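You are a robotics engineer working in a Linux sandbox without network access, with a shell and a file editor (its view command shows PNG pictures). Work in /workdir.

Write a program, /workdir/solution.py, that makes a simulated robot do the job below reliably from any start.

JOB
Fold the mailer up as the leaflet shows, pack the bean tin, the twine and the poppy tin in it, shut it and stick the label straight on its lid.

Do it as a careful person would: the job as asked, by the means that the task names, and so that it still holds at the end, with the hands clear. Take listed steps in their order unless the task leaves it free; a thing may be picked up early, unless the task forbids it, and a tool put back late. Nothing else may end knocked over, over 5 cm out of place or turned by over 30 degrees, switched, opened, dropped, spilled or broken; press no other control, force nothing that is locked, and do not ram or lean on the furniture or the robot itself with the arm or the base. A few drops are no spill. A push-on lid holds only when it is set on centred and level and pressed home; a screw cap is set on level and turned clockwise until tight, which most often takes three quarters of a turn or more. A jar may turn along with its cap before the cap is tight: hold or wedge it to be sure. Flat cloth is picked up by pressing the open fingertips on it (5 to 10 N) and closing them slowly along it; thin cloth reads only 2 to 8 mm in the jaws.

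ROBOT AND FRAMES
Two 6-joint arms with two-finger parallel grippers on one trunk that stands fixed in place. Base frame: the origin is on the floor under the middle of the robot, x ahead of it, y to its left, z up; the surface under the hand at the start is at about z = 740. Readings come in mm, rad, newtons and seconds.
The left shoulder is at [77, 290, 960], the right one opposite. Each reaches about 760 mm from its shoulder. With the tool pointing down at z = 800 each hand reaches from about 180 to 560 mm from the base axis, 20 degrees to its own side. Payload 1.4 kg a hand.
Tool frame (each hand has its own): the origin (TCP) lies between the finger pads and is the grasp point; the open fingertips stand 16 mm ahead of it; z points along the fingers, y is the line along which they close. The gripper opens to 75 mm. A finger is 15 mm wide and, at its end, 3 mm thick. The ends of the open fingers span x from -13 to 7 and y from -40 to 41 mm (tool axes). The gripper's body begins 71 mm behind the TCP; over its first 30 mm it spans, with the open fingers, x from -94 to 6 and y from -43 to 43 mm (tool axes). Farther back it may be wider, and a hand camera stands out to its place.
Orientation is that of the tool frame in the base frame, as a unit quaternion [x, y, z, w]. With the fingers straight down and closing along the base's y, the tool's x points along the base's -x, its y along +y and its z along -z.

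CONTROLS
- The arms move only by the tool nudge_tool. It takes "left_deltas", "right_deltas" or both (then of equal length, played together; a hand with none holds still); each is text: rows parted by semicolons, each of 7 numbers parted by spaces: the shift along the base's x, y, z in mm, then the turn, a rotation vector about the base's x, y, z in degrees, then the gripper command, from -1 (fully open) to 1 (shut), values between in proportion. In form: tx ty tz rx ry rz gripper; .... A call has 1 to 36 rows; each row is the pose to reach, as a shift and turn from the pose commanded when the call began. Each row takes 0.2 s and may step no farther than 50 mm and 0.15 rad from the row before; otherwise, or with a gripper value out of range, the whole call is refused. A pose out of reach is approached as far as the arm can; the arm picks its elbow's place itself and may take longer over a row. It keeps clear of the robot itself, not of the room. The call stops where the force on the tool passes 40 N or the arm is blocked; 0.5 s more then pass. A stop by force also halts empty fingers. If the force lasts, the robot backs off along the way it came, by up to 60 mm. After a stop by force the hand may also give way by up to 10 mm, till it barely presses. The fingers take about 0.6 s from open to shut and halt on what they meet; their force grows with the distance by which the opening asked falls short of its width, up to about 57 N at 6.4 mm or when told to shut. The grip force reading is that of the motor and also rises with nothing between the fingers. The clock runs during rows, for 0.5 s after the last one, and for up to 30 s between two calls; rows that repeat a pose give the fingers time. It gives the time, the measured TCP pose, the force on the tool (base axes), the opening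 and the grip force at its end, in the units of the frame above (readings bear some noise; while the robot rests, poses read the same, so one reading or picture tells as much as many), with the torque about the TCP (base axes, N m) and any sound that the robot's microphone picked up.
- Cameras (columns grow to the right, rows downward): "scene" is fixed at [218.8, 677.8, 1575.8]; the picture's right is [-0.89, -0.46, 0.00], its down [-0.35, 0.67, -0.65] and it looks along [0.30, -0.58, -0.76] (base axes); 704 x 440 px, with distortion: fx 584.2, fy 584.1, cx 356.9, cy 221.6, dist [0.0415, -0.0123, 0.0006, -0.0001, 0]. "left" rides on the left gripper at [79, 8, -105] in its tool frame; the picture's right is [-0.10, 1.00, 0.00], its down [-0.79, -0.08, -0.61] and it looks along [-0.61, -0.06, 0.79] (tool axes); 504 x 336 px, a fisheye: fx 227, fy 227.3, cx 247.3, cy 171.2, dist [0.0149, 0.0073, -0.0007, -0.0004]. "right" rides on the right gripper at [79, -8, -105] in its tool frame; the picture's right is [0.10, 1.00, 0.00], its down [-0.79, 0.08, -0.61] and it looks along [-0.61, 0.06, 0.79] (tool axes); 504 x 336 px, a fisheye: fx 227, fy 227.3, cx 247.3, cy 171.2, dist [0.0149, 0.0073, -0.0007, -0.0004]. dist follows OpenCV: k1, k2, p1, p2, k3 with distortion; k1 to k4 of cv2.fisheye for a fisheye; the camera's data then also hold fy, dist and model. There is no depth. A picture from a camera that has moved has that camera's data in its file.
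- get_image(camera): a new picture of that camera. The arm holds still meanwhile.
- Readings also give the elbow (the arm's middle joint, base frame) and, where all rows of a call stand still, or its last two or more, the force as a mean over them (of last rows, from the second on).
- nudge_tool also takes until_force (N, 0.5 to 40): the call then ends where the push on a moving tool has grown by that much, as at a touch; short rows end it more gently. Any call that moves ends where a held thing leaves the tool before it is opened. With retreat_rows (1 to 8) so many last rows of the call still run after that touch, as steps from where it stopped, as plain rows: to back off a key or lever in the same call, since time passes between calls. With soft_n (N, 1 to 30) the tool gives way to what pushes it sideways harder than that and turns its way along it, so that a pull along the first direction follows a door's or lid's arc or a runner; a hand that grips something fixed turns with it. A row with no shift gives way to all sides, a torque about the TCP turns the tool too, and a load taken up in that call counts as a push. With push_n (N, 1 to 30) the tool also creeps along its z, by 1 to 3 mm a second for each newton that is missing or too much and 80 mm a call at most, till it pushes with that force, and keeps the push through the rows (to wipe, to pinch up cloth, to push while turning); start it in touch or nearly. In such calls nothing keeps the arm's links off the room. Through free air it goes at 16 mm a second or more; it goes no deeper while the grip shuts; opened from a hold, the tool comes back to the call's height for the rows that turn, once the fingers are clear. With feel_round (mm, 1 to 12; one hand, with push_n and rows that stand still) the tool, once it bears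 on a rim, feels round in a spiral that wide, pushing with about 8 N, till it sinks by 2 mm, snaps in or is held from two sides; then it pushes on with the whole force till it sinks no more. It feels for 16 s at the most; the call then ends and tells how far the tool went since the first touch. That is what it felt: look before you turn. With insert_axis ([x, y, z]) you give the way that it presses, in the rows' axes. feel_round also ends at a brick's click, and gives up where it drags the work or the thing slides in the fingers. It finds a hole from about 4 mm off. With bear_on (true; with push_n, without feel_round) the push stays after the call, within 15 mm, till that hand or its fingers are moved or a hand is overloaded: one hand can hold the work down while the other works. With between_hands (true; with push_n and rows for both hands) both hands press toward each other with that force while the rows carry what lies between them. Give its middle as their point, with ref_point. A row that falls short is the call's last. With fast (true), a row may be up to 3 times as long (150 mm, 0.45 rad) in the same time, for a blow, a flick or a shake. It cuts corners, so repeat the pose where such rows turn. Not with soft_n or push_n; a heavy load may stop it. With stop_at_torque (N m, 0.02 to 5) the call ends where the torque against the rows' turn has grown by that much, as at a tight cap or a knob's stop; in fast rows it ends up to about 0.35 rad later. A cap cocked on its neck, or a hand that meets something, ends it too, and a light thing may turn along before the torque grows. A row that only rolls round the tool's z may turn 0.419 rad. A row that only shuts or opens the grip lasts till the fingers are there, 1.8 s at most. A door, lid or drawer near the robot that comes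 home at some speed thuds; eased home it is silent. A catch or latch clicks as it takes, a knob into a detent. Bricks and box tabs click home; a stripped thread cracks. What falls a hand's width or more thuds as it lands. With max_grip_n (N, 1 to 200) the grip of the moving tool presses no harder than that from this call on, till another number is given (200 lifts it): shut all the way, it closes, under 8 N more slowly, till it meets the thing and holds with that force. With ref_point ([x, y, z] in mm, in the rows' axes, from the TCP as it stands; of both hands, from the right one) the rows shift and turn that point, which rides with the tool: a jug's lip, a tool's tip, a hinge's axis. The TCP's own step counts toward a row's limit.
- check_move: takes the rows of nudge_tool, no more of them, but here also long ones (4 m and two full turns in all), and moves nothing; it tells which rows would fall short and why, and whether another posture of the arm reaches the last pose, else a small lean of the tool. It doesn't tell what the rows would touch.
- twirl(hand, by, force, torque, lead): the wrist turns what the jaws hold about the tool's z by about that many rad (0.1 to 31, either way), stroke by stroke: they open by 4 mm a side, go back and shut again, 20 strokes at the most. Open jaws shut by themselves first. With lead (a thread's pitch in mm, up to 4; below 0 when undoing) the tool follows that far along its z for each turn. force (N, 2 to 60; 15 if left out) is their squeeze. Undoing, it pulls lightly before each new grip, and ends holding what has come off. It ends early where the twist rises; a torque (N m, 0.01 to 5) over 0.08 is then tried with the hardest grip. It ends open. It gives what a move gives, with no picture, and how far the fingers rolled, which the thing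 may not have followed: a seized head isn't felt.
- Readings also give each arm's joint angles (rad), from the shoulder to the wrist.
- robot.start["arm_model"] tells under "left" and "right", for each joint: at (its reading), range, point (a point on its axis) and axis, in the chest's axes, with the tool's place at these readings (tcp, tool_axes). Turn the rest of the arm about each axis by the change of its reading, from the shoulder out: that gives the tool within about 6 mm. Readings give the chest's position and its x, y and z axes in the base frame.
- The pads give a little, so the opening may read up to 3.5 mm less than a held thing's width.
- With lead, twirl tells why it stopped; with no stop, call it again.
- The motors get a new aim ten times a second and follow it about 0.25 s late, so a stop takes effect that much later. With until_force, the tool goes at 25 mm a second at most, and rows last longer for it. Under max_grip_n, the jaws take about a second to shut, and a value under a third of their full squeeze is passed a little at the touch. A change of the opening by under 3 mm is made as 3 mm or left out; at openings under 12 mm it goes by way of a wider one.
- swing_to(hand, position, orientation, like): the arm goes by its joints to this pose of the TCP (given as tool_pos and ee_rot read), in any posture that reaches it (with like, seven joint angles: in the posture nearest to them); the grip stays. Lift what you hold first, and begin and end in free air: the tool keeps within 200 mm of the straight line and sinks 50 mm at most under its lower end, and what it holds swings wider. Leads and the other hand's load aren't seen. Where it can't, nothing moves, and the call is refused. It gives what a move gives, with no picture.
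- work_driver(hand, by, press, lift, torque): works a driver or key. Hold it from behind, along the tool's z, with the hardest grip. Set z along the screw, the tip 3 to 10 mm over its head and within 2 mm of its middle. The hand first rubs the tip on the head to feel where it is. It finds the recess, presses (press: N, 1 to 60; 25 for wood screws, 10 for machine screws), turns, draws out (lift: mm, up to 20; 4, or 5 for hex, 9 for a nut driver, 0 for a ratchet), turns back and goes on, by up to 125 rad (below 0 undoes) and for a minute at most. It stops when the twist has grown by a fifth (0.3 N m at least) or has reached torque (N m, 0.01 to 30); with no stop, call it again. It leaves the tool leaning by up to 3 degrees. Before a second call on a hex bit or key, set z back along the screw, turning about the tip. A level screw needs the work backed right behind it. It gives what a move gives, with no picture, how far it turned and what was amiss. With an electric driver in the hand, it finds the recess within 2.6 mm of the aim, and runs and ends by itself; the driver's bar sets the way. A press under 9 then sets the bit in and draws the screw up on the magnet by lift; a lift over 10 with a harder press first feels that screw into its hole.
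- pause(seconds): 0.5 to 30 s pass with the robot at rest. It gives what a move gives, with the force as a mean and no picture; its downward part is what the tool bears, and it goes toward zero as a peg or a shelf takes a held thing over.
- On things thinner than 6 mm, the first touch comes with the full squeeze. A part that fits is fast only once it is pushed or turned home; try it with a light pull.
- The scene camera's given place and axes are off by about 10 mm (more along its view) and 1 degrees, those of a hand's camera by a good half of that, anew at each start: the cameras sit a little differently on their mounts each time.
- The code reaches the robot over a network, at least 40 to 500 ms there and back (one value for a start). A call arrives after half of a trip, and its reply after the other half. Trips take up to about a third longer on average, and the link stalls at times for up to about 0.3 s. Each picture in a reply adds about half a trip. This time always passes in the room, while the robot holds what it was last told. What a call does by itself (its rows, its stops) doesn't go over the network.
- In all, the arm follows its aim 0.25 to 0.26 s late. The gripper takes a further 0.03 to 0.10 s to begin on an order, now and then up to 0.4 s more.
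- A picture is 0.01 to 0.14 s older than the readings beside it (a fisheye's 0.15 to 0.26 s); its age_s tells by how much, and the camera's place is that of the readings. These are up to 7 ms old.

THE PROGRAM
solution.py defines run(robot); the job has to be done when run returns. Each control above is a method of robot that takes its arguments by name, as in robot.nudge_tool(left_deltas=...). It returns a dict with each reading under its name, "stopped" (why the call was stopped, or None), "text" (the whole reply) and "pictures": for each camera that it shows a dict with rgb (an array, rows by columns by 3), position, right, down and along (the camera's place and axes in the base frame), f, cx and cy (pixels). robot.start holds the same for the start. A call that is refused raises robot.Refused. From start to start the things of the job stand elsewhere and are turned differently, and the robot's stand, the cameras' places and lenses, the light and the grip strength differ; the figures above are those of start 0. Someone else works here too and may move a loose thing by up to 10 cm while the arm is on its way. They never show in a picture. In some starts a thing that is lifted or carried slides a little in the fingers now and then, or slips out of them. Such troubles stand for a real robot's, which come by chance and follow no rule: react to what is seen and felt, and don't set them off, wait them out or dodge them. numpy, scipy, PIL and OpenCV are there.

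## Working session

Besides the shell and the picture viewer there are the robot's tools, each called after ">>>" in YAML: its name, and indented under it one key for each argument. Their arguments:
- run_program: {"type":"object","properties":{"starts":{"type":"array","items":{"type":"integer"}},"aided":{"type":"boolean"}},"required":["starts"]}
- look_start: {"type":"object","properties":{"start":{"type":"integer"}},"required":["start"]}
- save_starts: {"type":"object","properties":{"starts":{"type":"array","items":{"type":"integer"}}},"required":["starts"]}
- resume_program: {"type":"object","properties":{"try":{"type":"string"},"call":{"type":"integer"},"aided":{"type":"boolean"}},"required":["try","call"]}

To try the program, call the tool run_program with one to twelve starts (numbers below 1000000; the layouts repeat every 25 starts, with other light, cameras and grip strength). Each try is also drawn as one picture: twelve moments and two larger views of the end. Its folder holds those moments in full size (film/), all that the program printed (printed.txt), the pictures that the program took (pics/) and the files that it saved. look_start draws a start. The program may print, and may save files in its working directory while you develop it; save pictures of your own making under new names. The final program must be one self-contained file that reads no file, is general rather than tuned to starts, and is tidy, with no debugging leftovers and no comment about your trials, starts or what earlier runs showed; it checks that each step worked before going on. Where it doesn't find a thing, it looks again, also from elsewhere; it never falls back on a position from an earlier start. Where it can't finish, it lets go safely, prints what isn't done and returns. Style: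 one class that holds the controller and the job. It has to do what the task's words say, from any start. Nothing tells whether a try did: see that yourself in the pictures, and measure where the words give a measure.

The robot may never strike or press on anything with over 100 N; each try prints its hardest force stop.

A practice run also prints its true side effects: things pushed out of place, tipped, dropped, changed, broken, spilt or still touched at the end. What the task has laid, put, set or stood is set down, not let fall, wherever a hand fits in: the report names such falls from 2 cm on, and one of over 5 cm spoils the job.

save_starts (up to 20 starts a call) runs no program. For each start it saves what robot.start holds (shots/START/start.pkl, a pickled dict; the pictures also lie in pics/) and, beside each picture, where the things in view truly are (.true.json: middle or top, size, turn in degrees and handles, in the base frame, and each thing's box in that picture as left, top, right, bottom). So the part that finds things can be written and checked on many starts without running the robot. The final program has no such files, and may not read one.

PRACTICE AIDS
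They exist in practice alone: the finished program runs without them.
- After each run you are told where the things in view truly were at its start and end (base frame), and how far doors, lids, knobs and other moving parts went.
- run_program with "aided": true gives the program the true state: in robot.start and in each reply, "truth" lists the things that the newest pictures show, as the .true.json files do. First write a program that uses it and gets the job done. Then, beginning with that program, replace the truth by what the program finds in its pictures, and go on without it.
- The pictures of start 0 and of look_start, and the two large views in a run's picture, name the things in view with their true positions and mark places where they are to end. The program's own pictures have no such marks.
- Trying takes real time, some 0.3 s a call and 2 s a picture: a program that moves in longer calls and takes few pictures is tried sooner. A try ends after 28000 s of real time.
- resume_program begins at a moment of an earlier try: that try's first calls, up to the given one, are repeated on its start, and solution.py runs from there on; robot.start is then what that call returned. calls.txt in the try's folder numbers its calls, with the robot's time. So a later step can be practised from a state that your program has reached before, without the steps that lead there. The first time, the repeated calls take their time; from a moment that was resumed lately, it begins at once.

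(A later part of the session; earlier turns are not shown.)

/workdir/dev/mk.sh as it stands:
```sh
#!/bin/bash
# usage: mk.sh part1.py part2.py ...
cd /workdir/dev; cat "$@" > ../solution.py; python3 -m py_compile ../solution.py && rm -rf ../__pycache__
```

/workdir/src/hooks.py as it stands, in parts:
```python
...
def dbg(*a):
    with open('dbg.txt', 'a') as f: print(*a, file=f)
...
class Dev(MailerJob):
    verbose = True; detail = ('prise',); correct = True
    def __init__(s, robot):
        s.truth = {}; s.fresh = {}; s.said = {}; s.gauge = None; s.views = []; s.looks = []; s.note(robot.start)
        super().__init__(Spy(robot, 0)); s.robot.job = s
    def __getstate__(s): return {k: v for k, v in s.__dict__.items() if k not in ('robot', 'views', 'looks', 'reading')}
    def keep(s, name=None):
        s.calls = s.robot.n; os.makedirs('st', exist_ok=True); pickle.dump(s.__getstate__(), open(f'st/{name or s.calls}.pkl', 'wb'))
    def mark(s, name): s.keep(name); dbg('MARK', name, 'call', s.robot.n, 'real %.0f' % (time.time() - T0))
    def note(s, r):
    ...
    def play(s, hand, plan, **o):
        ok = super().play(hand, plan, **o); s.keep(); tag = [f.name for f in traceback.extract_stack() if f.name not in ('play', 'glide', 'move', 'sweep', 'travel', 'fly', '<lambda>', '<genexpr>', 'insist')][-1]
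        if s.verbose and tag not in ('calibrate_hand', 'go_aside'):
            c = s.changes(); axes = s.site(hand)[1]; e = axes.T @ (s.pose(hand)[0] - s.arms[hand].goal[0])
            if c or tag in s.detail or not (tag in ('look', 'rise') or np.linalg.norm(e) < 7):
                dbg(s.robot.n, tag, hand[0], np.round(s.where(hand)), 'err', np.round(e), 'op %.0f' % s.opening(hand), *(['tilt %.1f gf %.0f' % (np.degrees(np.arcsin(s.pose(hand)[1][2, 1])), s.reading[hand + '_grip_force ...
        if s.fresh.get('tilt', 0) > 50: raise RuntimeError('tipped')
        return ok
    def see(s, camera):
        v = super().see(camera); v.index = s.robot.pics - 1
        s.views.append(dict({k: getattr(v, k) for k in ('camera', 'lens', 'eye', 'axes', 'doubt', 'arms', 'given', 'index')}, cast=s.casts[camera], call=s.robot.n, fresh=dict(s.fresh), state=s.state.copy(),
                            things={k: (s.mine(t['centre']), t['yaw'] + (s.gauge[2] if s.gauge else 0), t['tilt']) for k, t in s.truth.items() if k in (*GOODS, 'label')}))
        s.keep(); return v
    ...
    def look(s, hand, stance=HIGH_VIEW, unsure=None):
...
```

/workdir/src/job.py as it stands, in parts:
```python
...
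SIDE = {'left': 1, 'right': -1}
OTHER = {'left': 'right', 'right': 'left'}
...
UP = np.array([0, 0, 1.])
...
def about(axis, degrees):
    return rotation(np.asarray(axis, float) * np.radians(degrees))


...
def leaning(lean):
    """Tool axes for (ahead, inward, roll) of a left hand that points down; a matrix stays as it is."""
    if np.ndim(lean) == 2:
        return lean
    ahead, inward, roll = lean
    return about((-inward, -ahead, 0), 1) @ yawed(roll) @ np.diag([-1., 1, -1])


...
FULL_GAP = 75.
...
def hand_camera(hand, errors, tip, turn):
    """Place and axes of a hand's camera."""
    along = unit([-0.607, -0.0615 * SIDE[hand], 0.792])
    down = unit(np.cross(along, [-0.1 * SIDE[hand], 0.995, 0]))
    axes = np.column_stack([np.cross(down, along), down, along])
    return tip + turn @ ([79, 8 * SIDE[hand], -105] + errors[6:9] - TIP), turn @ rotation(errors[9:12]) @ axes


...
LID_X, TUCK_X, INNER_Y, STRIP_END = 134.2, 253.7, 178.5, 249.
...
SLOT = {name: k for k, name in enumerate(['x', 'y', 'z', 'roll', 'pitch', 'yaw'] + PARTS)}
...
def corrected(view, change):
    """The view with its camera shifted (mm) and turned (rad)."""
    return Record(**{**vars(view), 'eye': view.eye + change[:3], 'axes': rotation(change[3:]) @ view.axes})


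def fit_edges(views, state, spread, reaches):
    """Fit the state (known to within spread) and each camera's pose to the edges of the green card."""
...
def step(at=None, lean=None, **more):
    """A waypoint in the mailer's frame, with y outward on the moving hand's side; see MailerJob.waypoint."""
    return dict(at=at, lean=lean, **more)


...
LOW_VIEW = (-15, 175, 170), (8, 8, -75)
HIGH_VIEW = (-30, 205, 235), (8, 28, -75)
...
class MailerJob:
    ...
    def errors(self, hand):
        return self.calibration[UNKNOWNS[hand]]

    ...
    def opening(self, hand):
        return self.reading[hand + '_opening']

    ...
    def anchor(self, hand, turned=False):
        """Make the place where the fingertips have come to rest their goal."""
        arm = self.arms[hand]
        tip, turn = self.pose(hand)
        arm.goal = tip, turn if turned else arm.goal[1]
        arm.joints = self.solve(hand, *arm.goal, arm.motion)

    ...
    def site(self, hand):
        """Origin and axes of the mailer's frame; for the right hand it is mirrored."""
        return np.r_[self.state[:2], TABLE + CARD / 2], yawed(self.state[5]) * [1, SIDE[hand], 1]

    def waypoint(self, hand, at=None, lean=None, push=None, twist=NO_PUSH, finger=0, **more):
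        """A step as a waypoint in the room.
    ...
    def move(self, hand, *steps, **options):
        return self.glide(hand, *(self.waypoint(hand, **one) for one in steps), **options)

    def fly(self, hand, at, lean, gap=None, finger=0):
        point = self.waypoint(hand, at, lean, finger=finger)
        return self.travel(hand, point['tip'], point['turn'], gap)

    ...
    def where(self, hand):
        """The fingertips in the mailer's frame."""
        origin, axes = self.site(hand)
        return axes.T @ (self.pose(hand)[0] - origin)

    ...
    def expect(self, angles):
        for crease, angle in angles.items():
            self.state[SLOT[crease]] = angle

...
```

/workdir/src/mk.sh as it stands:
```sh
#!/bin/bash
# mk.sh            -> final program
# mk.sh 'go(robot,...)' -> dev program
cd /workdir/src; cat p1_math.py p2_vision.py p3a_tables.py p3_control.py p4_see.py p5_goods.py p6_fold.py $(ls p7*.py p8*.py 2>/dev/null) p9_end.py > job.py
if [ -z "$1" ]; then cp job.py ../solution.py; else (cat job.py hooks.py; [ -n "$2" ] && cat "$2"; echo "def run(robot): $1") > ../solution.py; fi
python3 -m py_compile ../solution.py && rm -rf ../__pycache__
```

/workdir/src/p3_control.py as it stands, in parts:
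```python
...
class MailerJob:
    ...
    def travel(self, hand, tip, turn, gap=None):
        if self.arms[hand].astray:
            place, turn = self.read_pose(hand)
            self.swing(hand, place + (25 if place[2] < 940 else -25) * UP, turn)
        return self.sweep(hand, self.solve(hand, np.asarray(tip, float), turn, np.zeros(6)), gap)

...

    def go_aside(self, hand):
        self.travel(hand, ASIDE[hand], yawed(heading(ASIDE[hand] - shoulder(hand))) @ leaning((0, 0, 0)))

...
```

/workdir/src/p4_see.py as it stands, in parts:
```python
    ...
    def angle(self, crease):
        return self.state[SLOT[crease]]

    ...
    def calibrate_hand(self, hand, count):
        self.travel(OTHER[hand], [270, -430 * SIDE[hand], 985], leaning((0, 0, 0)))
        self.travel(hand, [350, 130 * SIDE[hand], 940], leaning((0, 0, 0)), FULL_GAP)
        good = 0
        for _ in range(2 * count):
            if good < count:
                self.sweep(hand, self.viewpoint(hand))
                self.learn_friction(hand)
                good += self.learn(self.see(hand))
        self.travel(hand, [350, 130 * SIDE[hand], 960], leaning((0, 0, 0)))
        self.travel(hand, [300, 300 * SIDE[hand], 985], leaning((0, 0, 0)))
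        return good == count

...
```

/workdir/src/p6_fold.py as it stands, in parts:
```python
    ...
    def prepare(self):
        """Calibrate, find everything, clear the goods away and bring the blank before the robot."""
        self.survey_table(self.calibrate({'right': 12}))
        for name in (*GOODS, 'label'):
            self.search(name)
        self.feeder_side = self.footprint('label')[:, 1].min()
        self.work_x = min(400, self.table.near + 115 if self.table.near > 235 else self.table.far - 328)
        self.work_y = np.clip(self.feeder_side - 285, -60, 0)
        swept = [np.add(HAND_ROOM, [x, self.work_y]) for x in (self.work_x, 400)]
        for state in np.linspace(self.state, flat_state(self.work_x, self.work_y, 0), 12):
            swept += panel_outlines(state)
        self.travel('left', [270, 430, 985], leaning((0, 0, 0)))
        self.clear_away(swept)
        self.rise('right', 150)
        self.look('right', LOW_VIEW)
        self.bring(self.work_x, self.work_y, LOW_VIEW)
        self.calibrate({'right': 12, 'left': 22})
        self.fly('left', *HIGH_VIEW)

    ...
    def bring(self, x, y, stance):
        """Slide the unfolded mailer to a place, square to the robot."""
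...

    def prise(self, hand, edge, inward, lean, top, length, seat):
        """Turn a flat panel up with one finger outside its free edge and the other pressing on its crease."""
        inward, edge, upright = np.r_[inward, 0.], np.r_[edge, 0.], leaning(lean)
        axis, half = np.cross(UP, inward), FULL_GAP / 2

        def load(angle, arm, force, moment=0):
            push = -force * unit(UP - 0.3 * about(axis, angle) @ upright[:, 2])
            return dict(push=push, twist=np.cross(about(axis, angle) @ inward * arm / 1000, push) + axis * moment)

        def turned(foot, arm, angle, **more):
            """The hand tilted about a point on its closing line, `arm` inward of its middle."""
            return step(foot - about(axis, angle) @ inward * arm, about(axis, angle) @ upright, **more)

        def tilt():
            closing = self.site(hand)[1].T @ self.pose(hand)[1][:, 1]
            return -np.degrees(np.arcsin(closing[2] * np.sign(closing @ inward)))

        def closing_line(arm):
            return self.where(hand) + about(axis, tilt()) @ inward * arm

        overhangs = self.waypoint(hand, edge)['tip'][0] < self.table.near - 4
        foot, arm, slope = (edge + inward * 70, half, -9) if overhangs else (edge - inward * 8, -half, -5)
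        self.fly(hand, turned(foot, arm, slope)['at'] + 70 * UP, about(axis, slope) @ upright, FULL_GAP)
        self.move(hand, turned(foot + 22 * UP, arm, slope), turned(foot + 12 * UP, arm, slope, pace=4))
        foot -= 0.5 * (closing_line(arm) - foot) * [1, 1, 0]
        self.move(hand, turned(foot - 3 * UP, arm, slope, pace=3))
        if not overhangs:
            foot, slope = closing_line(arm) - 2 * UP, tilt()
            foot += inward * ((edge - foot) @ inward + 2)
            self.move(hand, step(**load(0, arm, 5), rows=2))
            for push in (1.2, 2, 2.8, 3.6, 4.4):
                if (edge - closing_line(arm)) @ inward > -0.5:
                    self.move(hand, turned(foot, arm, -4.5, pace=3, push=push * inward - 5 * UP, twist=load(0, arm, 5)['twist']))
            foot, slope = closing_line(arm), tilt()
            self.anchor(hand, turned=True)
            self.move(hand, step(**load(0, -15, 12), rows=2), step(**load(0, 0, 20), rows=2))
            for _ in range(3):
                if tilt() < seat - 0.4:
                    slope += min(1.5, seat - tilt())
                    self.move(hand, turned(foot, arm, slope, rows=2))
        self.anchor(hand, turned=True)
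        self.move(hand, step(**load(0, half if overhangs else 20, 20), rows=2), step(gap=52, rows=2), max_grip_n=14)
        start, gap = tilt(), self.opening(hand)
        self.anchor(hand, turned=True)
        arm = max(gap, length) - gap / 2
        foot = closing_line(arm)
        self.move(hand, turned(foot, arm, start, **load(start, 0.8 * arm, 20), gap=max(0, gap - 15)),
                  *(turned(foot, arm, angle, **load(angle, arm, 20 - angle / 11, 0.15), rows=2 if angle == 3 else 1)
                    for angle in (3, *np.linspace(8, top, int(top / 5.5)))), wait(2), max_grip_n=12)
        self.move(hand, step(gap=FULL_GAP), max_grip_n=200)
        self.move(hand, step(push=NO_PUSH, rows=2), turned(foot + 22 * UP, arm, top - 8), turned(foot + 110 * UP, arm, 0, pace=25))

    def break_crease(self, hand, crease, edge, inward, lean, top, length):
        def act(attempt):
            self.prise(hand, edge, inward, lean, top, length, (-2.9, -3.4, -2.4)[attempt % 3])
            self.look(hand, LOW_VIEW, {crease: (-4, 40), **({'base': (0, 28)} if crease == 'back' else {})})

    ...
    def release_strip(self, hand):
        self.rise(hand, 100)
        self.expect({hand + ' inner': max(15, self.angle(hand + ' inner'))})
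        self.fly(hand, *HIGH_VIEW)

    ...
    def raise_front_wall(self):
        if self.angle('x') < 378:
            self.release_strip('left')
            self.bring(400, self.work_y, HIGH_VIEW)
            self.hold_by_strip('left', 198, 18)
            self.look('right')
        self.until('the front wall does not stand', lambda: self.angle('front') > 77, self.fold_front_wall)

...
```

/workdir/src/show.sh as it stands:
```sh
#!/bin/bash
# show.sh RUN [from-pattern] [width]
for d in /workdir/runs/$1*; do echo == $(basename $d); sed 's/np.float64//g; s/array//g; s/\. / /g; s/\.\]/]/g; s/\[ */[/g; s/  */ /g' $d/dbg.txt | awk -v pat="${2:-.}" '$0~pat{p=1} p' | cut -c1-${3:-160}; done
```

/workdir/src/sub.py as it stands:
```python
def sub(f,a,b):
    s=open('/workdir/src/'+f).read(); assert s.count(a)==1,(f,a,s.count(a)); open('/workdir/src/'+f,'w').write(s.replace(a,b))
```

```bash
cd /workdir/src
python3 - <<'E'
import pickle,glob,numpy as np
from types import SimpleNamespace
np.set_printoptions(precision=0,suppress=True,linewidth=200)
for r in ('071_start0','071_start5','069_start3'):
    d=pickle.load(open(f'/workdir/runs/{r}/st/prepare.pkl','rb')); c=d['calibration']; print(r,d['calls'])
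    for k in (0,42): e=c[k:k+42]; print('  sag',e[12:18]*1e3,'motion',e[18:24]*1e3,'load',e[24:30]*1e3,'cam',e[6:9],e[9:12]*1e3)
E
python3 - <<'E'
s=open('/workdir/src/p6_fold.py').read()
a=s.index("        overhangs = self.waypoint"); b=s.index("        start, gap = tilt(), self.opening(hand)")
new='''        overhangs = self.waypoint(hand, edge)['tip'][0] < self.table.near - 4
        foot, arm = (edge + inward * 70, half) if overhangs else (edge - inward * 8, -half)
        self.fly(hand, turned(foot, arm, -9)['at'] + 70 * UP, about(axis, -9) @ upright, FULL_GAP)
        self.move(hand, turned(foot + 22 * UP, arm, -9), turned(foot + 12 * UP, arm, -9, pace=4))
        foot -= 0.5 * (closing_line(arm) - foot) * [1, 1, 0]
        self.move(hand, turned(foot - 3 * UP, arm, -9, pace=3))
        if overhangs:
            self.anchor(hand, turned=True)
            self.move(hand, step(**load(0, half, 20), rows=2), step(gap=52, rows=2), max_grip_n=14)
        else:
            foot = closing_line(arm) - UP
            foot += inward * ((edge - foot) @ inward + 14)
            self.move(hand, step(**load(0, arm, 4), rows=2))
            for push in (3, 4.5, 6, 7.5):
                if (closing_line(arm) - edge) @ inward < 9:
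                    self.move(hand, turned(foot, arm, -9, pace=4, push=push * inward - 4 * UP, twist=load(0, arm, 4)['twist']))
            foot, slope = closing_line(arm), -4.5
            self.anchor(hand, turned=True)
            self.move(hand, step(**load(0, arm, 10), rows=2), turned(foot, arm, slope, **load(0, -15, 20), rows=5))
            for k in range(6):
                slope += np.clip(seat + 0.7 * k - tilt(), 0.3, 1.5)
                self.move(hand, turned(foot + inward * 1.5 * (k + 1), arm, slope, **load(0, min(10 * k, 20), 20), rows=2),
                          step(gap=71.5 - 3.2 * k), max_grip_n=14)
                if self.reading[hand + '_grip_force'] > 9:
                    break
'''
open('/workdir/src/p6_fold.py','w').write(s[:a]+new+s[b:])
E
cat > x1.py <<'E'
def seen(d, hand):
    v = MailerJob.see(d, hand); v.doubt = 20, 0.08
    keep = d.state.copy()
    if 'x' in d.fresh: d.expect({k: d.fresh[k] for k in ('x', 'y', 'yaw')})
    fit = fit_edges([v], d.state, np.zeros(len(SLOT)), (30, 20, 14, 9, 5, 3, 3)); v = corrected(v, fit.camera)
    e, A = hand_camera(hand, d.errors(hand), np.zeros(3), np.eye(3)); R = v.axes @ A.T; tip = v.eye - R @ e
    o, B = d.site(hand); d.state = keep; g = d.opening(hand) / 2
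    dbg('      cam %d %.2f' % (fit.found, fit.share), B.T @ (tip - R[:, 1] * g - o), B.T @ (tip + R[:, 1] * g - o), 'tilt %.1f' % np.degrees(np.arcsin(R[2, 1])))
def test(d):
    play = d.play
    def spy(hand, plan, **o):
        ok = play(hand, plan, **o)
        if d.watch and d.where(hand)[2] < 9: seen(d, hand)
        return ok
    d.watch = True; d.__class__.play_ = None
    Dev.glide_ = None
    import types
    old = Dev.play
    def play2(s, hand, plan, **o):
        ok = old(s, hand, plan, **o)
        if s.watch and s.where(hand)[2] < 9: seen(s, hand)
        return ok
    Dev.play = play2
    d.look('right', LOW_VIEW)
    for hand, args in (('right', ((-134.3, 40), (1, 0), (0, 24, -90), 16, 73)), ('right', ((0, STRIP_END), (0, -1), (14, 0, 0), 16, 70.5)),
                       ('right', ((131.4, 123), (-1, 0), (0, -5, -90), 16, 70)), ('left', ((0, STRIP_END), (0, -1), (14, 0, 0), 16, 70.5))):
        d.fly(OTHER[hand], *HIGH_VIEW); dbg('-----', hand, args[0]); d.prise(hand, *args, -3.3); d.look(hand, LOW_VIEW)
E
sed -i "s/'<genexpr>', 'insist')/'<genexpr>', 'insist', 'play2')/" hooks.py
./mk.sh "go(robot,'071_start5/prepare',extra=test,limit=900)" x1.py
```

```text
071_start0 174
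  sag [ 0.  0. -0.  9. 13. 17.] motion [-4. -2. -1.  0. -1.  0.] load [0. 1. 0. 2. 0. 7.] cam [-8. -1.  7.] [-8. -8. -4.]
  sag [  0.  -0.   1.   5. -16.  -4.] motion [-5. -1. -1.  1. -2. -0.] load [ 0.  1. -0.  2.  3. -2.] cam [-7.  1.  1.] [-4.  1. -1.]
071_start5 185
  sag [ 0.  2. -1.  4.  9. 17.] motion [-4. -2. -1.  1.  0.  3.] load [0. 1. 1. 3. 1. 7.] cam [-3.  0. 10.] [-3. -3.  3.]
  sag [  0.   2.   0.  16. -14.   2.] motion [-4. -1. -0.  2.  1.  2.] load [0. 0. 0. 0. 3. 1.] cam [-0.  3. -3.] [ -3. -11.  -3.]
069_start3 195
  sag [ 0.  1.  1.  1. -0. 17.] motion [-5. -2. -0. -0. -2. -1.] load [0. 0. 1. 2. 1. 7.] cam [-3.  1. 13.] [-2. -9. -2.]
  sag [ 0.  1.  1.  5. -2.  3.] motion [-5. -1. -0. -0. -0.  0.] load [ 0.  0. -0.  1.  3.  1.] cam [-4.  5.  4.] [ 3. -8.  2.]
```

>>> resume_program:
  try: "071_start5"
  call: 185
  aided: true

```text
start 5: the program ran to its end; ended at 588 s after 108 calls; force stops 0; side effects: none; picture: runs/072_start5/film.png
truly, at the start (base frame, mm): mailer middle [338.0, 90.0, 741.0], turned -72.0 degrees; bean tin middle [409.0, -267.0, 748.0], turned -84.0 degrees; mailer inside top [342.0, 91.0, 743.0], turned -72.0 degrees; twine middle [505.0, -284.0, 749.0], turned -120.0 degrees; poppy tin middle [306.0, -339.0, 748.0], turned 155.0 degrees; label middle [563.0, 354.0, 815.0], turned -117.0 degrees; mailer right inner wall middle [404.0, -114.0, 741.0], turned to 0.0 degrees (shut 90.0, open 0.0); mailer front wall middle [245.0, 59.0, 741.0], turned to 0.0 degrees (shut 90.0, open 0.0); mailer right wall top middle [392.0, -77.0, 741.0], turned to 0.0 degrees (shut 90.0, open 0.0); mailer left outer wall middle [296.0, 218.0, 741.0], turned to 0.0 degrees (shut 90.0, open 0.0); mailer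 back wall middle [431.0, 120.0, 741.0], turned to -0.0 degrees (shut 90.0, open 0.0); mailer left front ear middle [208.0, 176.0, 741.0], turned to -0.0 degrees (shut 90.0, open 0.0); mailer right outer wall middle [380.0, -39.0, 741.0], turned to 0.0 degrees (shut 90.0, open 0.0); mailer right front ear middle [284.0, -57.0, 741.0], turned to -0.0 degrees (shut 90.0, open 0.0); mailer left back ear middle [392.0, 236.0, 741.0], turned to 0.0 degrees (shut 90.0, open 0.0); mailer left wall top middle [284.0, 256.0, 741.0], turned to 0.0 degrees (shut 90.0, open 0.0)
truly, at the end (base frame, mm): mailer middle [383.0, -27.0, 742.0], turned -91.0 degrees; bean tin middle [576.0, -284.0, 748.0], turned 1.0 degrees; mailer inside top [387.0, -27.0, 743.0], turned -91.0 degrees; twine middle [492.0, -359.0, 749.0], turned -120.0 degrees; poppy tin middle [572.0, -356.0, 748.0], turned -179.0 degrees; label middle [563.0, 354.0, 815.0], turned -117.0 degrees; mailer left inner wall middle [388.0, 187.0, 743.0], turned to 2.8 degrees (shut 90.0, open 0.0); mailer left wall top middle [387.0, 147.0, 742.0], turned to -0.3 degrees (shut 90.0, open 0.0); mailer left outer wall middle [386.0, 108.0, 742.0], turned to 0.0 degrees (shut 90.0, open 0.0); mailer left front ear middle [289.0, 98.0, 742.0], turned to 0.0 degrees (shut 90.0, open 0.0); mailer left back ear middle [482.0, 93.0, 742.0], turned to 0.0 degrees (shut 90.0, open 0.0); mailer right inner wall middle [377.0, -241.0, 742.0], turned to 1.2 degrees (shut 90.0, open 0.0); mailer right wall top middle [378.0, -202.0, 742.0], turned to 0.0 degrees (shut 90.0, open 0.0); mailer right outer wall middle [379.0, -162.0, 742.0], turned to 0.0 degrees (shut 90.0, open 0.0); mailer right front ear middle [283.0, -148.0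, 742.0], turned to 0.1 degrees (shut 90.0, open 0.0); mailer front wall middle [285.0, -25.0, 742.0], turned to 0.8 degrees (shut 90.0, open 0.0)
truly, parts that move: mailer right inner wall turns from 90 (shut) to 0 (open) degrees: 0 at the start, 0 to 16.6 on the way, 1.2 at the end; mailer front wall turns from 90 (shut) to 0 (open) degrees: 0 at the start, 0 to 16.4 on the way, 0.8 at the end; mailer right wall top turns from 90 (shut) to 0 (open) degrees: 0 at the start, -0.2 to 1.5 on the way, 0 at the end; mailer left outer wall turns from 90 (shut) to 0 (open) degrees: 0 at the start, 0 to 0 on the way, 0 at the end; mailer back wall turns from 90 (shut) to 0 (open) degrees: -0 at the start, -0 to 14.6 on the way, 0.2 at the end; mailer left front ear turns from 90 (shut) to 0 (open) degrees: -0 at the start, -0 to -0 on the way, 0 at the end; mailer right outer wall turns from 90 (shut) to 0 (open) degrees: 0 at the start, 0 to 0.1 on the way, 0 at the end; mailer right front ear turns from 90 (shut) to 0 (open) degrees: -0 at the start, -0 to 0.1 on the way, 0.1 at the end
```

```bash
cd /workdir; src/show.sh 072 . 130
```

```text
== 072_start5
189 LOOK r 555 0.98 | off: | 
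----- right (-134.3, 40)
191 prise r [-108 41 76] err [-2 1 0] op 75 tilt -8.7 gf 0 
192 prise r [-109 42 15] err [-4 2 -3] op 75 tilt -8.3 gf 0 
193 prise r [-108 42 8] err [-5 3 5] op 75 tilt -8.1 gf 0 
 cam 110 0.82 [-71.1 41.4 14.6] [-145 40.8 4.2] tilt -8.0
195 prise r [-108 44 7] err [-4 5 5] op 75 tilt -7.4 gf 0 
 cam 111 0.83 [-70.9 41.5 13.9] [-145 40.5 4.1] tilt -7.5
197 prise r [-105 44 5] err [-22 2 -3] op 75 tilt -3.7 gf 0 
 cam 106 0.81 [-70 40 7.8] [-145 40.1 3.7] tilt -3.1
199 prise r [-105 44 5] err [-22 1 -3] op 75 tilt -3.8 gf 0 
 cam 107 0.82 [-70.1 40.3 7.6] [-145 40.3 3.5] tilt -3.1
201 prise r [-104 44 5] err [-21 2 -3] op 75 tilt -3.9 gf 0 
 cam 106 0.82 [-69.8 39.8 7.8] [-144.8 39.9 3.8] tilt -3.0
203 prise r [-103 44 5] err [-20 2 -2] op 75 tilt -4.0 gf 0 
 cam 108 0.82 [-68.7 41.1 8 ] [-143.7 41.1 3.7] tilt -3.2
205 prise r [-108 44 3] err [-4 0 -2] op 75 tilt -2.9 gf 0 
 cam 107 0.81 [-67.1 41.5 7.6] [-141.7 40.7 3.4] tilt -3.3
207 prise r [-110 45 2] err [-8 1 -3] op 72 tilt -1.5 gf 1 x=384
 cam 105 0.81 [-69.1 41.6 6.1] [-140.9 41 3.4] tilt -2.1
209 prise r [-110 45 2] err [-10 1 -3] op 70 tilt -1.2 gf 5 
 cam 108 0.82 [-69.2 41.8 6 ] [-139.1 41.5 3.6] tilt -2.0
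211 prise r [-109 45 2] err [-11 1 -3] op 67 tilt -0.8 gf 0 
 cam 83 0.81 [-69.1 40 7.6] [-135.7 40.6 5.6] tilt -1.7
213 prise r [-108 45 2] err [-11 1 -3] op 64 tilt -0.7 gf 13 
 cam 93 0.85 [-69.4 41.3 4.9] [-133.8 42 3 ] tilt -1.7
215 prise r [-104 45 14] err [3 -1 0] op 64 tilt 15.6 gf 13 front=16
216 prise r [-109 45 15] err [-2 -0 1] op 75 tilt 17.2 gf 0 front=0
217 prise r [-104 43 116] err [4 -2 3] op 75 tilt -0.7 gf 0 
221 LOOK r 551 0.99 | off: | 
----- right (0, 249.0)
223 prise r [-1 218 74] err [-1 -2 -2] op 75 tilt 9.2 gf 0 
224 prise r [-3 220 16] err [-3 -0 -1] op 75 tilt 9.4 gf 0 
225 prise r [-2 219 7] err [-4 -1 4] op 75 tilt 9.3 gf 0 
 cam 113 0.80 [-3 257.5 2.2] [-2.1 183.3 13.6] tilt 8.7
227 prise r [-2 219 6] err [-4 -1 4] op 75 tilt 9.3 gf 0 
 cam 112 0.81 [-3 257.4 2.1] [-2.1 183.6 13.5] tilt 8.7
229 prise r [-4 206 6] err [-2 8 0] op 75 tilt 6.8 gf 0 y=-19
 cam 106 0.82 [-3.9 249.7 2.2] [-3.4 175 10.3] tilt 6.1
231 prise r [-4 203 6] err [-2 5 1] op 75 tilt 7.5 gf 0 y=-15
 cam 104 0.80 [-3.6 249.6 2.3] [-3.5 175.1 11.3] tilt 6.9
233 prise r [-8 202 1] err [-3 -1 -3] op 75 tilt 3.3 gf 0 y=-13
 cam 102 0.80 [-3.5 249.4 2 ] [-4.7 174.8 5.8] tilt 2.9
235 prise r [-7 205 0] err [-3 4 -4] op 72 tilt 2.1 gf 4 
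 cam 104 0.81 [-3.6 249.3 2 ] [-4.5 177.1 4.4] tilt 1.9
237 prise r [-7 204 0] err [-3 5 -4] op 71 tilt 1.9 gf 12 
 cam 102 0.82 [-3.6 248.9 2 ] [-4.4 178.3 4.1] tilt 1.7
239 prise r [-7 202 11] err [0 -1 0] op 70 tilt -15.8 gf 8 Rinner=17
240 prise r [-7 204 12] err [1 2 1] op 74 tilt -16.6 gf 0 Rinner=1
241 prise r [-7 205 113] err [1 1 2] op 75 tilt -0.1 gf 0 
245 LOOK r 560 0.99 | off: | 
----- right (131.4, 123)
247 prise r [110 124 68] err [8 1 -8] op 75 tilt 7.9 gf 0 
248 prise r [99 127 9] err [-4 4 -9] op 75 tilt 9.9 gf 0 
 cam 107 0.85 [133.3 126.1 3 ] [59.3 126.6 15.9] tilt 9.9
250 prise r [109 120 5] err [4 -1 3] op 75 tilt 8.0 gf 0 
 cam 117 0.91 [143.5 120.1 1.6] [69.1 120.8 12.1] tilt 8.1
252 prise r [109 119 3] err [5 -3 0] op 75 tilt 8.0 gf 0 
 cam 116 0.89 [143.5 119.6 0.1] [69.6 120.3 10.6] tilt 8.1
254 prise r [86 117 4] err [6 -3 -1] op 75 tilt 7.7 gf 0 x=380 y=-10
 cam 114 0.85 [130.2 118.1 0.1] [55.7 119.3 9.3] tilt 7.0
256 prise r [80 116 4] err [-1 -4 -1] op 75 tilt 8.8 gf 0 x=375 y=-7 yaw=-2
 cam 98 0.84 [130.4 117.4 0.1] [56.1 119.4 10.9] tilt 8.3
258 prise r [81 114 -2] err [1 -2 -4] op 75 tilt 3.9 gf 0 
 cam 111 0.84 [130.4 117.3 -0.2] [55.8 119.3 4.5] tilt 3.6
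260 prise r [82 114 -3] err [4 -2 -4] op 72 tilt 2.4 gf 0 
 cam 111 0.85 [130.3 117.5 -0.2] [58.6 119.4 2.5] tilt 2.2
262 prise r [82 114 -3] err [6 -2 -4] op 71 tilt 1.9 gf 11 
 cam 111 0.84 [130 117.4 -0.2] [59.4 119.4 2 ] tilt 1.8
264 prise r [80 115 9] err [-1 1 1] op 70 tilt -15.5 gf 8 Rbe=14 back=15
 cam 61 0.44 [129.8 124.7 19 ] [61.8 124.7 1.2] tilt -14.7
266 prise r [82 114 10] err [1 0 2] op 75 tilt -16.7 gf 0 Rbe=0 back=0
267 prise r [87 111 109] err [5 -4 0] op 75 tilt -1.7 gf 0 
271 LOOK r 549 0.99 | off: | 
----- left (0, 249.0)
273 prise l [0 219 74] err [0 -1 -1] op 75 tilt -8.7 gf 0 
274 prise l [-1 220 16] err [-1 1 -2] op 75 tilt -8.7 gf 0 
275 prise l [-1 220 5] err [-1 1 2] op 75 tilt -8.6 gf 0 
 cam 76 0.78 [0.7 179.8 9.8] [-0 253.6 -1.4] tilt -8.6
277 prise l [-1 221 5] err [-2 1 2] op 75 tilt -8.5 gf 0 
 cam 100 0.81 [-1 183.1 12.4] [-1.7 257 1.7] tilt -8.3
279 prise l [-5 192 6] err [-4 -6 2] op 75 tilt -9.5 gf 0 y=-25
 cam 108 0.77 [-3.9 173.2 13.8] [-2.6 247.3 1.7] tilt -9.3
281 prise l [-7 192 -0] err [-1 1 -3] op 75 tilt -3.0 gf 0 
 cam 96 0.77 [-4.6 172.9 4.7] [-2.7 247.5 1.1] tilt -2.8
283 prise l [-7 193 -1] err [-1 3 -4] op 72 tilt -2.1 gf 3 
 cam 89 0.80 [-4.5 174.7 3.8] [-3 246.8 1 ] tilt -2.3
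285 prise l [-7 194 -1] err [-1 6 -4] op 71 tilt -1.9 gf 13 
 cam 86 0.80 [-4.4 175.8 3.6] [-3 246.7 1 ] tilt -2.1
287 prise l [-6 192 10] err [0 -1 0] op 69 tilt 16.2 gf 12 Linner=18
288 prise l [-6 194 12] err [0 1 2] op 74 tilt 17.1 gf 0 Linner=3
289 prise l [-0 193 117] err [6 -1 6] op 75 tilt -0.3 gf 0 
293 LOOK l 579 0.99 | off: | 
END 293 real 145
```

```bash
cd /workdir/src
python3 - <<'E'
from sub import sub
sub('p6_fold.py',"def prise(self, hand, edge, inward, lean, top, length, seat):","def prise(self, hand, edge, inward, lean, top, length, spare):")
sub('p6_fold.py',"(edge - inward * 8, -half)","(edge - inward * spare, -half)")
sub('p6_fold.py',"""            for push in (3, 4.5, 6, 7.5):
                if (closing_line(arm) - edge) @ inward < 9:
                    self.move(hand, turned(foot, arm, -9, pace=4, push=push * inward - 4 * UP, twist=load(0, arm, 4)['twist']))
""","""            for push, press in ((3, 4), (4.5, 3), (5.5, 1.5), (6.5, 0)):
                if (closing_line(arm) - edge) @ inward < 9:
                    self.move(hand, turned(foot, arm, -9, pace=4, push=push * inward - press * UP, twist=load(0, arm, 4)['twist']))
""")
sub('p6_fold.py',"np.clip(seat + 0.7 * k - tilt(), 0.3, 1.5)","np.clip(0.7 * k - 3.3 - tilt(), 0.3, 1.5)")
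sub('p6_fold.py',"(-2.9, -3.4, -2.4)[attempt % 3]","(6.5, 9, 4)[attempt % 3]")
sub('p6_fold.py',"""        self.travel('left', [270, 430, 985], leaning((0, 0, 0)))
        self.clear_away""","""        self.park('left')
        self.clear_away""")
sub('p6_fold.py',"""        if self.angle('x') < 378:
            self.release_strip('left')
            self.bring(400,""","""        if self.angle('x') < 368:
            self.release_strip('left')
            self.park('left')
            self.bring(395,""")
sub('p4_see.py',"self.travel(OTHER[hand], [270, -430 * SIDE[hand], 985], leaning((0, 0, 0)))","self.park(OTHER[hand])")
sub('p3_control.py',"    def go_aside(self, hand):","""    def park(self, hand):
        self.travel(hand, [270, 430 * SIDE[hand], 985], leaning((0, 0, 0)))

    def go_aside(self, hand):""")
E
sed -i "s/verbose = True; detail = ('prise',)/verbose = True; detail = (); quiet = ('prise', 'slide', 'pick', 'clear_away', 'hover')/; s/if s.verbose and tag not in ('calibrate_hand', 'go_aside'):/if s.verbose and tag not in ('calibrate_hand', 'go_aside') + s.quiet:/" hooks.py
./mk.sh "go(robot,limit=2400)"
```

```text
(no output)
```

>>> run_program:
  starts: [5,2]
  aided: true

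```text
start 5: the program ran to its end; ended at 624 s after 285 calls; force stops 0; side effects: none; picture: runs/073_start5/film.png
truly, at the start (base frame, mm): mailer middle [338.0, 90.0, 741.0], turned -72.0 degrees; bean tin middle [409.0, -267.0, 748.0], turned -84.0 degrees; mailer inside top [342.0, 91.0, 743.0], turned -72.0 degrees; twine middle [505.0, -284.0, 749.0], turned -120.0 degrees; poppy tin middle [306.0, -339.0, 748.0], turned 155.0 degrees; label middle [563.0, 354.0, 815.0], turned -117.0 degrees; mailer right inner wall middle [404.0, -114.0, 741.0], turned to 0.0 degrees (shut 90.0, open 0.0); mailer front wall middle [245.0, 59.0, 741.0], turned to 0.0 degrees (shut 90.0, open 0.0); mailer right wall top middle [392.0, -77.0, 741.0], turned to 0.0 degrees (shut 90.0, open 0.0); mailer left outer wall middle [296.0, 218.0, 741.0], turned to 0.0 degrees (shut 90.0, open 0.0); mailer back wall middle [431.0, 120.0, 741.0], turned to -0.0 degrees (shut 90.0, open 0.0); mailer left front ear middle [208.0, 176.0, 741.0], turned to -0.0 degrees (shut 90.0, open 0.0); mailer right outer wall middle [380.0, -39.0, 741.0], turned to 0.0 degrees (shut 90.0, open 0.0); mailer right front ear middle [284.0, -57.0, 741.0], turned to -0.0 degrees (shut 90.0, open 0.0); mailer left back ear middle [392.0, 236.0, 741.0], turned to 0.0 degrees (shut 90.0, open 0.0); mailer left wall top middle [284.0, 256.0, 741.0], turned to 0.0 degrees (shut 90.0, open 0.0)
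truly, at the end (base frame, mm): mailer middle [414.0, -49.0, 747.0], turned -87.0 degrees; bean tin middle [574.0, -286.0, 748.0], turned 1.0 degrees; mailer inside top [418.0, -49.0, 748.0], turned -87.0 degrees; twine middle [493.0, -360.0, 749.0], turned -120.0 degrees; poppy tin middle [572.0, -357.0, 748.0], turned -180.0 degrees; label middle [563.0, 354.0, 815.0], turned -117.0 degrees; mailer right inner wall middle [426.0, -260.0, 761.0], turned to 22.3 degrees (shut 90.0, open 0.0); mailer right wall top middle [423.0, -224.0, 747.0], turned to 0.0 degrees (shut 90.0, open 0.0); mailer right front ear middle [326.0, -176.0, 766.0], turned to 0.2 degrees (shut 90.0, open 0.0); mailer right outer wall middle [421.0, -184.0, 747.0], turned to 0.1 degrees (shut 90.0, open 0.0); mailer left inner wall middle [404.0, 163.0, 758.0], turned to 17.2 degrees (shut 90.0, open 0.0); mailer left front ear middle [314.0, 69.0, 765.0], turned to -0.1 degrees (shut 90.0, open 0.0); mailer right back ear middle [516.0, -167.0, 742.0], turned to -0.1 degrees (shut 90.0, open 0.0); mailer left wall top middle [405.0, 125.0, 748.0], turned to -1.3 degrees (shut 90.0, open 0.0); mailer left outer wall middle [407.0, 86.0, 747.0], turned to 0.8 degrees (shut 90.0, open 0.0); mailer front wall middle [319.0, -54.0, 766.0], turned to 17.8 degrees (shut 90.0, open 0.0)
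truly, parts that move: mailer right inner wall turns from 90 (shut) to 0 (open) degrees: 0 at the start, 0 to 52.1 on the way, 22.3 at the end; mailer front wall turns from 90 (shut) to 0 (open) degrees: 0 at the start, 0 to 46.7 on the way, 17.8 at the end; mailer right wall top turns from 90 (shut) to 0 (open) degrees: 0 at the start, -0.6 to 0.6 on the way, 0 at the end; mailer left outer wall turns from 90 (shut) to 0 (open) degrees: 0 at the start, -0.1 to 0.8 on the way, 0.8 at the end; mailer back wall turns from 90 (shut) to 0 (open) degrees: -0 at the start, -0 to 4.8 on the way, 4.8 at the end; mailer left front ear turns from 90 (shut) to 0 (open) degrees: -0 at the start, -0.1 to -0 on the way, -0.1 at the end; mailer right outer wall turns from 90 (shut) to 0 (open) degrees: 0 at the start, -0.1 to 0.1 on the way, 0.1 at the end; mailer right front ear turns from 90 (shut) to 0 (open) degrees: -0 at the start, -0 to 0.2 on the way, 0.2 at the end
Stopped: the right hand cannot reach [ 515. -165.  817.]. Not done: breaking the creases, the back wall, the front wall, the ears, squaring the walls, the right wall, the left wall.

start 2: the program ran to its end; ended at 636 s after 338 calls; force stops 0; side effects: none; picture: runs/073_start2/film.png
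truly, at the start (base frame, mm): mailer middle [334.0, -46.0, 741.0], turned -71.0 degrees; bean tin middle [267.0, -289.0, 748.0], turned 60.0 degrees; mailer inside top [338.0, -44.0, 743.0], turned -71.0 degrees; twine middle [568.0, -186.0, 749.0], turned 54.0 degrees; poppy tin middle [524.0, -330.0, 748.0], turned 11.0 degrees; label middle [456.0, 367.0, 815.0], turned -88.0 degrees; mailer left outer wall middle [289.0, 82.0, 741.0], turned to 0.0 degrees (shut 90.0, open 0.0); mailer left front ear middle [202.0, 38.0, 741.0], turned to -0.0 degrees (shut 90.0, open 0.0); mailer left wall top middle [276.0, 119.0, 741.0], turned to 0.0 degrees (shut 90.0, open 0.0); mailer left inner wall middle [263.0, 156.0, 741.0], turned to 0.0 degrees (shut 90.0, open 0.0); mailer left back ear middle [384.0, 102.0, 741.0], turned to 0.0 degrees (shut 90.0, open 0.0); mailer front wall middle [242.0, -78.0, 741.0], turned to 0.0 degrees (shut 90.0, open 0.0); mailer back wall middle [427.0, -13.0, 741.0], turned to -0.0 degrees (shut 90.0, open 0.0); mailer right front ear middle [284.0, -193.0, 741.0], turned to -0.0 degrees (shut 90.0, open 0.0); mailer right wall top middle [392.0, -211.0, 741.0], turned to 0.0 degrees (shut 90.0, open 0.0); mailer right inner wall middle [405.0, -248.0, 741.0], turned to 0.0 degrees (shut 90.0, open 0.0)
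truly, at the end (base frame, mm): mailer middle [414.0, 6.0, 741.0], turned -83.0 degrees; bean tin middle [443.0, -347.0, 748.0], turned -1.0 degrees; mailer inside top [418.0, 6.0, 743.0], turned -83.0 degrees; twine middle [530.0, -253.0, 749.0], turned 37.0 degrees; poppy tin middle [524.0, -330.0, 748.0], turned 11.0 degrees; label middle [456.0, 367.0, 815.0], turned -88.0 degrees; mailer left lid wing middle [482.0, 130.0, 873.0], turned to 0.0 degrees (shut 90.0, open 0.0); mailer right lid wing middle [511.0, -97.0, 873.0], turned to 0.0 degrees (shut 90.0, open 0.0); mailer tuck flap middle [511.0, 18.0, 964.0], turned to 0.0 degrees (shut 90.0, open 0.0); mailer lid middle [497.0, 16.0, 873.0], turned to 0.1 degrees (shut 90.0, open 0.0); mailer left front ear middle [315.0, 109.0, 774.0], turned to -43.3 degrees (shut 90.0, open 0.0); mailer right inner wall middle [442.0, -204.0, 755.0], turned to 19.3 degrees (shut 90.0, open 0.0); mailer left back ear middle [474.0, 136.0, 775.0], turned to -19.1 degrees (shut 90.0, open 0.0); mailer left outer wall middle [397.0, 140.0, 741.0], turned to -0.0 degrees (shut 90.0, open 0.0); mailer left wall top middle [392.0, 179.0, 742.0], turned to 1.2 degrees (shut 90.0, open 0.0); mailer left inner wall middle [387.0, 217.0, 750.0], turned to 12.4 degrees (shut 90.0, open 0.0)
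truly, parts that move: mailer left outer wall turns from 90 (shut) to 0 (open) degrees: 0 at the start, -2.7 to 0.4 on the way, -0 at the end; mailer left front ear turns from 90 (shut) to 0 (open) degrees: -0 at the start, -78.4 to -0 on the way, -43.3 at the end; mailer left wall top turns from 90 (shut) to 0 (open) degrees: 0 at the start, -5.3 to 2.5 on the way, 1.2 at the end; mailer left inner wall turns from 90 (shut) to 0 (open) degrees: 0 at the start, 0 to 51.8 on the way, 12.4 at the end; mailer left back ear turns from 90 (shut) to 0 (open) degrees: 0 at the start, -39.4 to 0 on the way, -19.1 at the end; mailer front wall turns from 90 (shut) to 0 (open) degrees: 0 at the start, 0 to 162.7 on the way, 82.4 at the end; mailer back wall turns from 90 (shut) to 0 (open) degrees: -0 at the start, -0 to 152.3 on the way, 80.6 at the end; mailer right front ear turns from 90 (shut) to 0 (open) degrees: -0 at the start, -78.4 to 158.1 on the way, 89.6 at the end
Stopped: the right hand cannot reach [ 553. -161.  800.]. Not done: the ears, squaring the walls, the right wall, the left wall.
```

```bash
cd /workdir; src/show.sh 073 'MARK prepare' 130
```

```text
== 073_start2
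MARK prepare call 167 real 215
171 LOOK r 615 0.99 | off: x-3 | 
186 look r [-14 174 172] err [1 -1 2] op 75 front=18 x=354
189 LOOK r 556 0.98 front=17 | off: x-3 | 
203 look r [-14 175 169] err [1 0 -1] op 75 Rinner=19 y=19
206 LOOK r 593 0.98 Rinner=18 | off: y+2 | 
220 look l [-14 177 172] err [1 2 2] op 75 Linner=22 y=6
223 LOOK l 599 0.98 Linner=22 | off: y+2 | 
238 look r [-19 175 172] err [-4 0 2] op 75 x=343 y=13 yaw=-2 tilt=16
241 LOOK r 566 0.98 back=16 base=17 | off: x-3 y+2 | 
MARK break_creases call 241 real 315
244 hold_down l [-18 200 6] err [-12 2 3] op 52 Linner=6 Ltop=-5 back=17 x=340 tilt=0
248 LOOK r 343 0.84 back=16 | off: Ltop+7 | 
251 fold_back_wall r [-41 62 188] err [-1 0 -1] op 0 lid=8 back=116
252 fold_back_wall r [11 61 36] err [7 -1 26] op 0 Rbe=-26 back=149 lid=2 Lbe=-26
253 fold_back_wall r [10 60 32] err [6 -2 22] op 0 Rbe=-39 back=152 Lbe=-39
254 fold_back_wall r [121 170 260] err [1 -0 -0] op 0 Lbe=-19 back=86
258 LOOK r 175 0.77 back=83 lid=4 | off: Lbe+20 back-3 | 
MARK raise_back_wall call 258 real 363
259 rise l [2 201 102] err [8 2 3] op 52 Linner=13 Ltop=-1 lid=0
260 release_strip l [-29 204 238] err [1 -1 3] op 52 Rbe=-19
269 rise r [21 21 95] err [3 -1 -3] op 0 back=81 x=391 y=1 yaw=0
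273 LOOK r 496 0.93 | off: y+2 | 
276 hold_down l [-14 200 7] err [-8 2 4] op 52 Linner=4 Ltop=-4
280 LOOK r 363 0.90 | off: | 
283 fold_front_wall r [-96 -29 8] err [-2 -1 5] op 75 front=15
285 fold_front_wall r [4 -32 30] err [-5 -1 18] op 32 front=144 Lfe=-15 Rfe=-15 x=410 y=4 yaw=4
286 fold_front_wall r [6 -32 26] err [-2 -1 14] op 32 front=151 Lfe=-36 Rfe=-36
287 fold_front_wall r [-78 -37 109] err [2 -2 -1] op 32 front=72 Lfe=-16 Rfe=-16
292 LOOK r 287 0.71 front=74 | off: Ltop+6 x-3 | 
294 fold_front_wall r [-109 -26 104] err [-11 2 -4] op 75 
297 fold_front_wall r [9 -32 33] err [1 0 21] op 32 front=153 Lfe=-42 Rfe=-42
298 fold_front_wall r [13 -31 24] err [5 1 12] op 32 front=163 Lfe=-78 Rfe=-78
299 fold_front_wall r [-79 -38 109] err [1 -3 -1] op 32 front=83 Lfe=-43 Rfe=-43
304 LOOK r 212 0.66 front=74 | off: Lfe+19 front-10 back+3 y+2 | 
MARK raise_front_wall call 304 real 477
305 rise l [-2 198 101] err [7 2 2] op 52 Linner=12 Ltop=-1
309 hold_down l [-16 147 8] err [-10 1 5] op 51 Ltop=1
313 LOOK r 328 0.75 | off: back+3 lid-7 y+2 | 
316 fold_ear r [-102 164 15] err [-9 41 2] op 0 Rfe=-45
318 fold_ear r [-24 112 32] err [19 48 4] op 0 front=99 x=423 y=9 yaw=8
319 fold_ear r [-28 199 172] err [2 -1 2] op 0 front=93
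323 LOOK r 436 0.69 Rfe=-43 front=94 | off: Rwing-13 lid+8 | 
326 fold_ear r [-102 137 11] err [-12 14 -7] op 0 Rfe=-48 front=86
328 fold_ear r [-44 66 21] err [-5 3 -4] op 0 Rfe=158 Louter=-3 front=78
329 fold_ear r [-24 195 172] err [6 -5 2] op 0 Louter=0 front=82
333 LOOK r 496 0.81 Rfe=106 front=84 | off: x-6 | 
335 withdraw l [-17 146 12] err [-6 3 9] op 52 
336 rise l [-5 140 203] err [6 -3 4] op 52 Rfe=90
END 338 real 559
== 073_start5
MARK prepare call 204 real 308
208 LOOK r 557 0.99 | off: x+2 | 
224 look r [-15 175 169] err [0 0 -1] op 75 front=18 x=400
227 LOOK r 557 0.99 front=19 | off: | 
241 look r [-16 174 170] err [-1 -1 0] op 75 Rinner=23 y=-25
244 LOOK r 554 0.99 Rinner=22 | off: | 
262 look l [-15 176 172] err [0 1 2] op 75 Linner=17 x=403 y=-59 yaw=3
265 LOOK l 559 0.98 Linner=17 | off: | 
266 break_creases l [-30 204 243] err [-0 -1 8] op 75 
278 look r [-12 173 174] err [3 -2 4] op 75 x=406 y=-48 tilt=5
281 LOOK r 562 0.98 back=5 base=5 | off: | 
282 withdraw l [-37 194 242] err [-2 0 7] op 75 
END 285 real 448
```

```bash
cd /workdir
for r in 056 057 058; do echo "--- $r"; sed -n '/^def run/,$p' runs/${r}_start1/solution.py | cut -c1-260; done; for r in 057 058; do echo "--- $r"; sed 's/\. / /g; s/\.\]/]/g; s/\[ */[/g; s/  */ /g' runs/${r}_start1/dbg.txt | cut -c1-150 | tail -22; done
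```

```text
--- 056
def run(robot):
    watchdog(1500); h='left'
    d=begin(robot,'055/244'); pack(d,first=False)
    grip_front(d,'left'); wing(d,'right'); let_go(d,'left'); d.fly('left',(-50,250,170),(10,20,-75)); grip_front(d,'right'); wing(d,'left')
    d.locate(); let_go(d,'right'); d.fly('right',(-70,270,170),(10,20,-75)); tuck(d,h); shut(d,h); press_lid(d,h); d.pic('scene')
--- 057
def run(robot):
    watchdog(1500); h='left'
    d=begin(robot,'056/tuck'); shut(d,h)
    if truth(d,'tuck flap',0)>95: press_lid(d,h)
    d.pic('scene')
--- 058
def run(robot):
    watchdog(1500); h='left'
    d=begin(robot,'057/entered'); shut(d,h,brace=False)
    if truth(d,'lid',0)>55: press_lid(d,h)
    d.pic('scene')
--- 057
313 803s over s=48 n=-6 l at [54 -14 231] err [-3 0 -3] F [12 -8 5] op 64 back=90 
314 804s (1.4, 56.6) s=40 n=-5 l at [47 -10 216] err [-3 4 -8] F [3 -1 0] op 64 lid=5 tuckflap=62 
315 806s (3, 80) s=40 n=-4 l at [34 -11 197] err [-7 3 -6] F [10 -8 7] op 64 lid=9 tuckflap=82 
316 808s (10, 92) s=40 n=-4 l at [25 -11 187] err [-3 3 -1] F [9 -6 6] op 61 lid=13 tuckflap=93 
317 809s (16, 104) s=38 n=-5 l at [22 -11 177] err [4 3 4] F [8 -5 7] op 56 lid=15 tuckflap=107 
318 811s (20, 110) s=43 n=-6 l at [16 -11 171] err [6 3 6] F [7 -6 6] op 46 tuckflap=114 
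319 812s (28, 112) s=51 n=-6 l at [6 -11 161] err [7 3 8] F [7 -5 5] op 46 lid=18 tuckflap=117 
321 819s braced r at [68 25 55] err [1 0 -1] F [14 -1 -4] op 0 tuckflap=120 (393, -35, 741, -1, 0)
MARK braced call 321
322 821s (36, 114) s=53 n=-6 l at [-2 -12 150] err [8 2 9] F [5 -5 4] op 46 lid=24 tuckflap=123 
323 823s (45, 115) s=52 n=-6 l at [-9 -12 140] err [10 2 12] F [5 -4 3] op 44 lid=31 tuckflap=127 
324 824s (53, 115) s=53 n=-6 l at [-14 -13 131] err [11 1 15] F [3 -5 3] op 44 lid=37 
325 826s (60, 115) s=56 n=-6 l at [-16 -13 115] err [13 1 10] F [0 1 7] op 44 lid=45 tuckflap=133 
326 828s (66, 113) s=56 n=-5 l at [-18 -13 106] err [14 1 11] F [-0 1 8] op 45 lid=51 
330 836s off l at [-40 7 180] err [5 -1 10] F [-0 -0 -5] op 55 lid=26 tuckflap=84 (385, -28, 741, 0, 0)
MARK entered call 330
--- 058
331 839s over s=45 n=-5 l at [-6 -12 177] err [-3 2 -2] F [-1 -1 4] op 64 tuckflap=80 
332 840s (26.5, 92.1) [0.2 -0.1 0.2] s=44 n=-5 l at [-3 -12 164] err [-5 2 -4] F [-1 -1 5] op 64 lid=28 tuckflap=96 
333 842s (28.5, 104) [0.3 -0.1 0.1] s=42 n=-5 l at [-3 -12 158] err [-2 2 0] F [7 -6 3] op 56 lid=30 tuckflap=104 (387, -28, 742, 0, 0)
334 844s (30.5, 108) [0.4 -0.2 0 ] s=41 n=-5 l at [-8 -12 152] err [-2 2 -0] F [5 -6 1] op 44 lid=33 tuckflap=106 (390, -28, 741, 0, 0)
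335 845s (36, 110) [0.8 -0.4 -0.1] s=41 n=-5 l at [-18 -12 143] err [-6 2 -2] F [4 -6 2] op 44 lid=40 tuckflap=104 
336 847s (45, 112) [1.1 -0.6 -0.4] s=40 n=-6 l at [-23 -12 132] err [-3 2 2] F [4 -5 2] op 44 lid=46 tuckflap=106 
337 848s (53, 113) [1.5 -1.1 -1.2] s=39 n=-5 l at [-26 -12 123] err [0 2 6] F [1 -3 3] op 44 lid=52 tuckflap=109 
338 850s (60, 113) [1.3 -1 -0.7] s=36 n=-6 l at [-32 -13 99] err [-2 1 -6] F [-1 2 5] op 44 back=85 lid=66 tuckflap=107 (393, -29, 741, 0, 0)
339 851s (66, 112) [1.3 -0.9 -0.6] s=35 n=-6 l at [-33 -13 93] err [-0 1 -2] F [-0 1 5] op 44 lid=69 
341 855s off l at [-56 5 182] err [4 -3 12] F [0 1 -4] op 55 back=89 lid=38 tuckflap=79 (388, -27, 741, 0, 0)
MARK entered call 341
```

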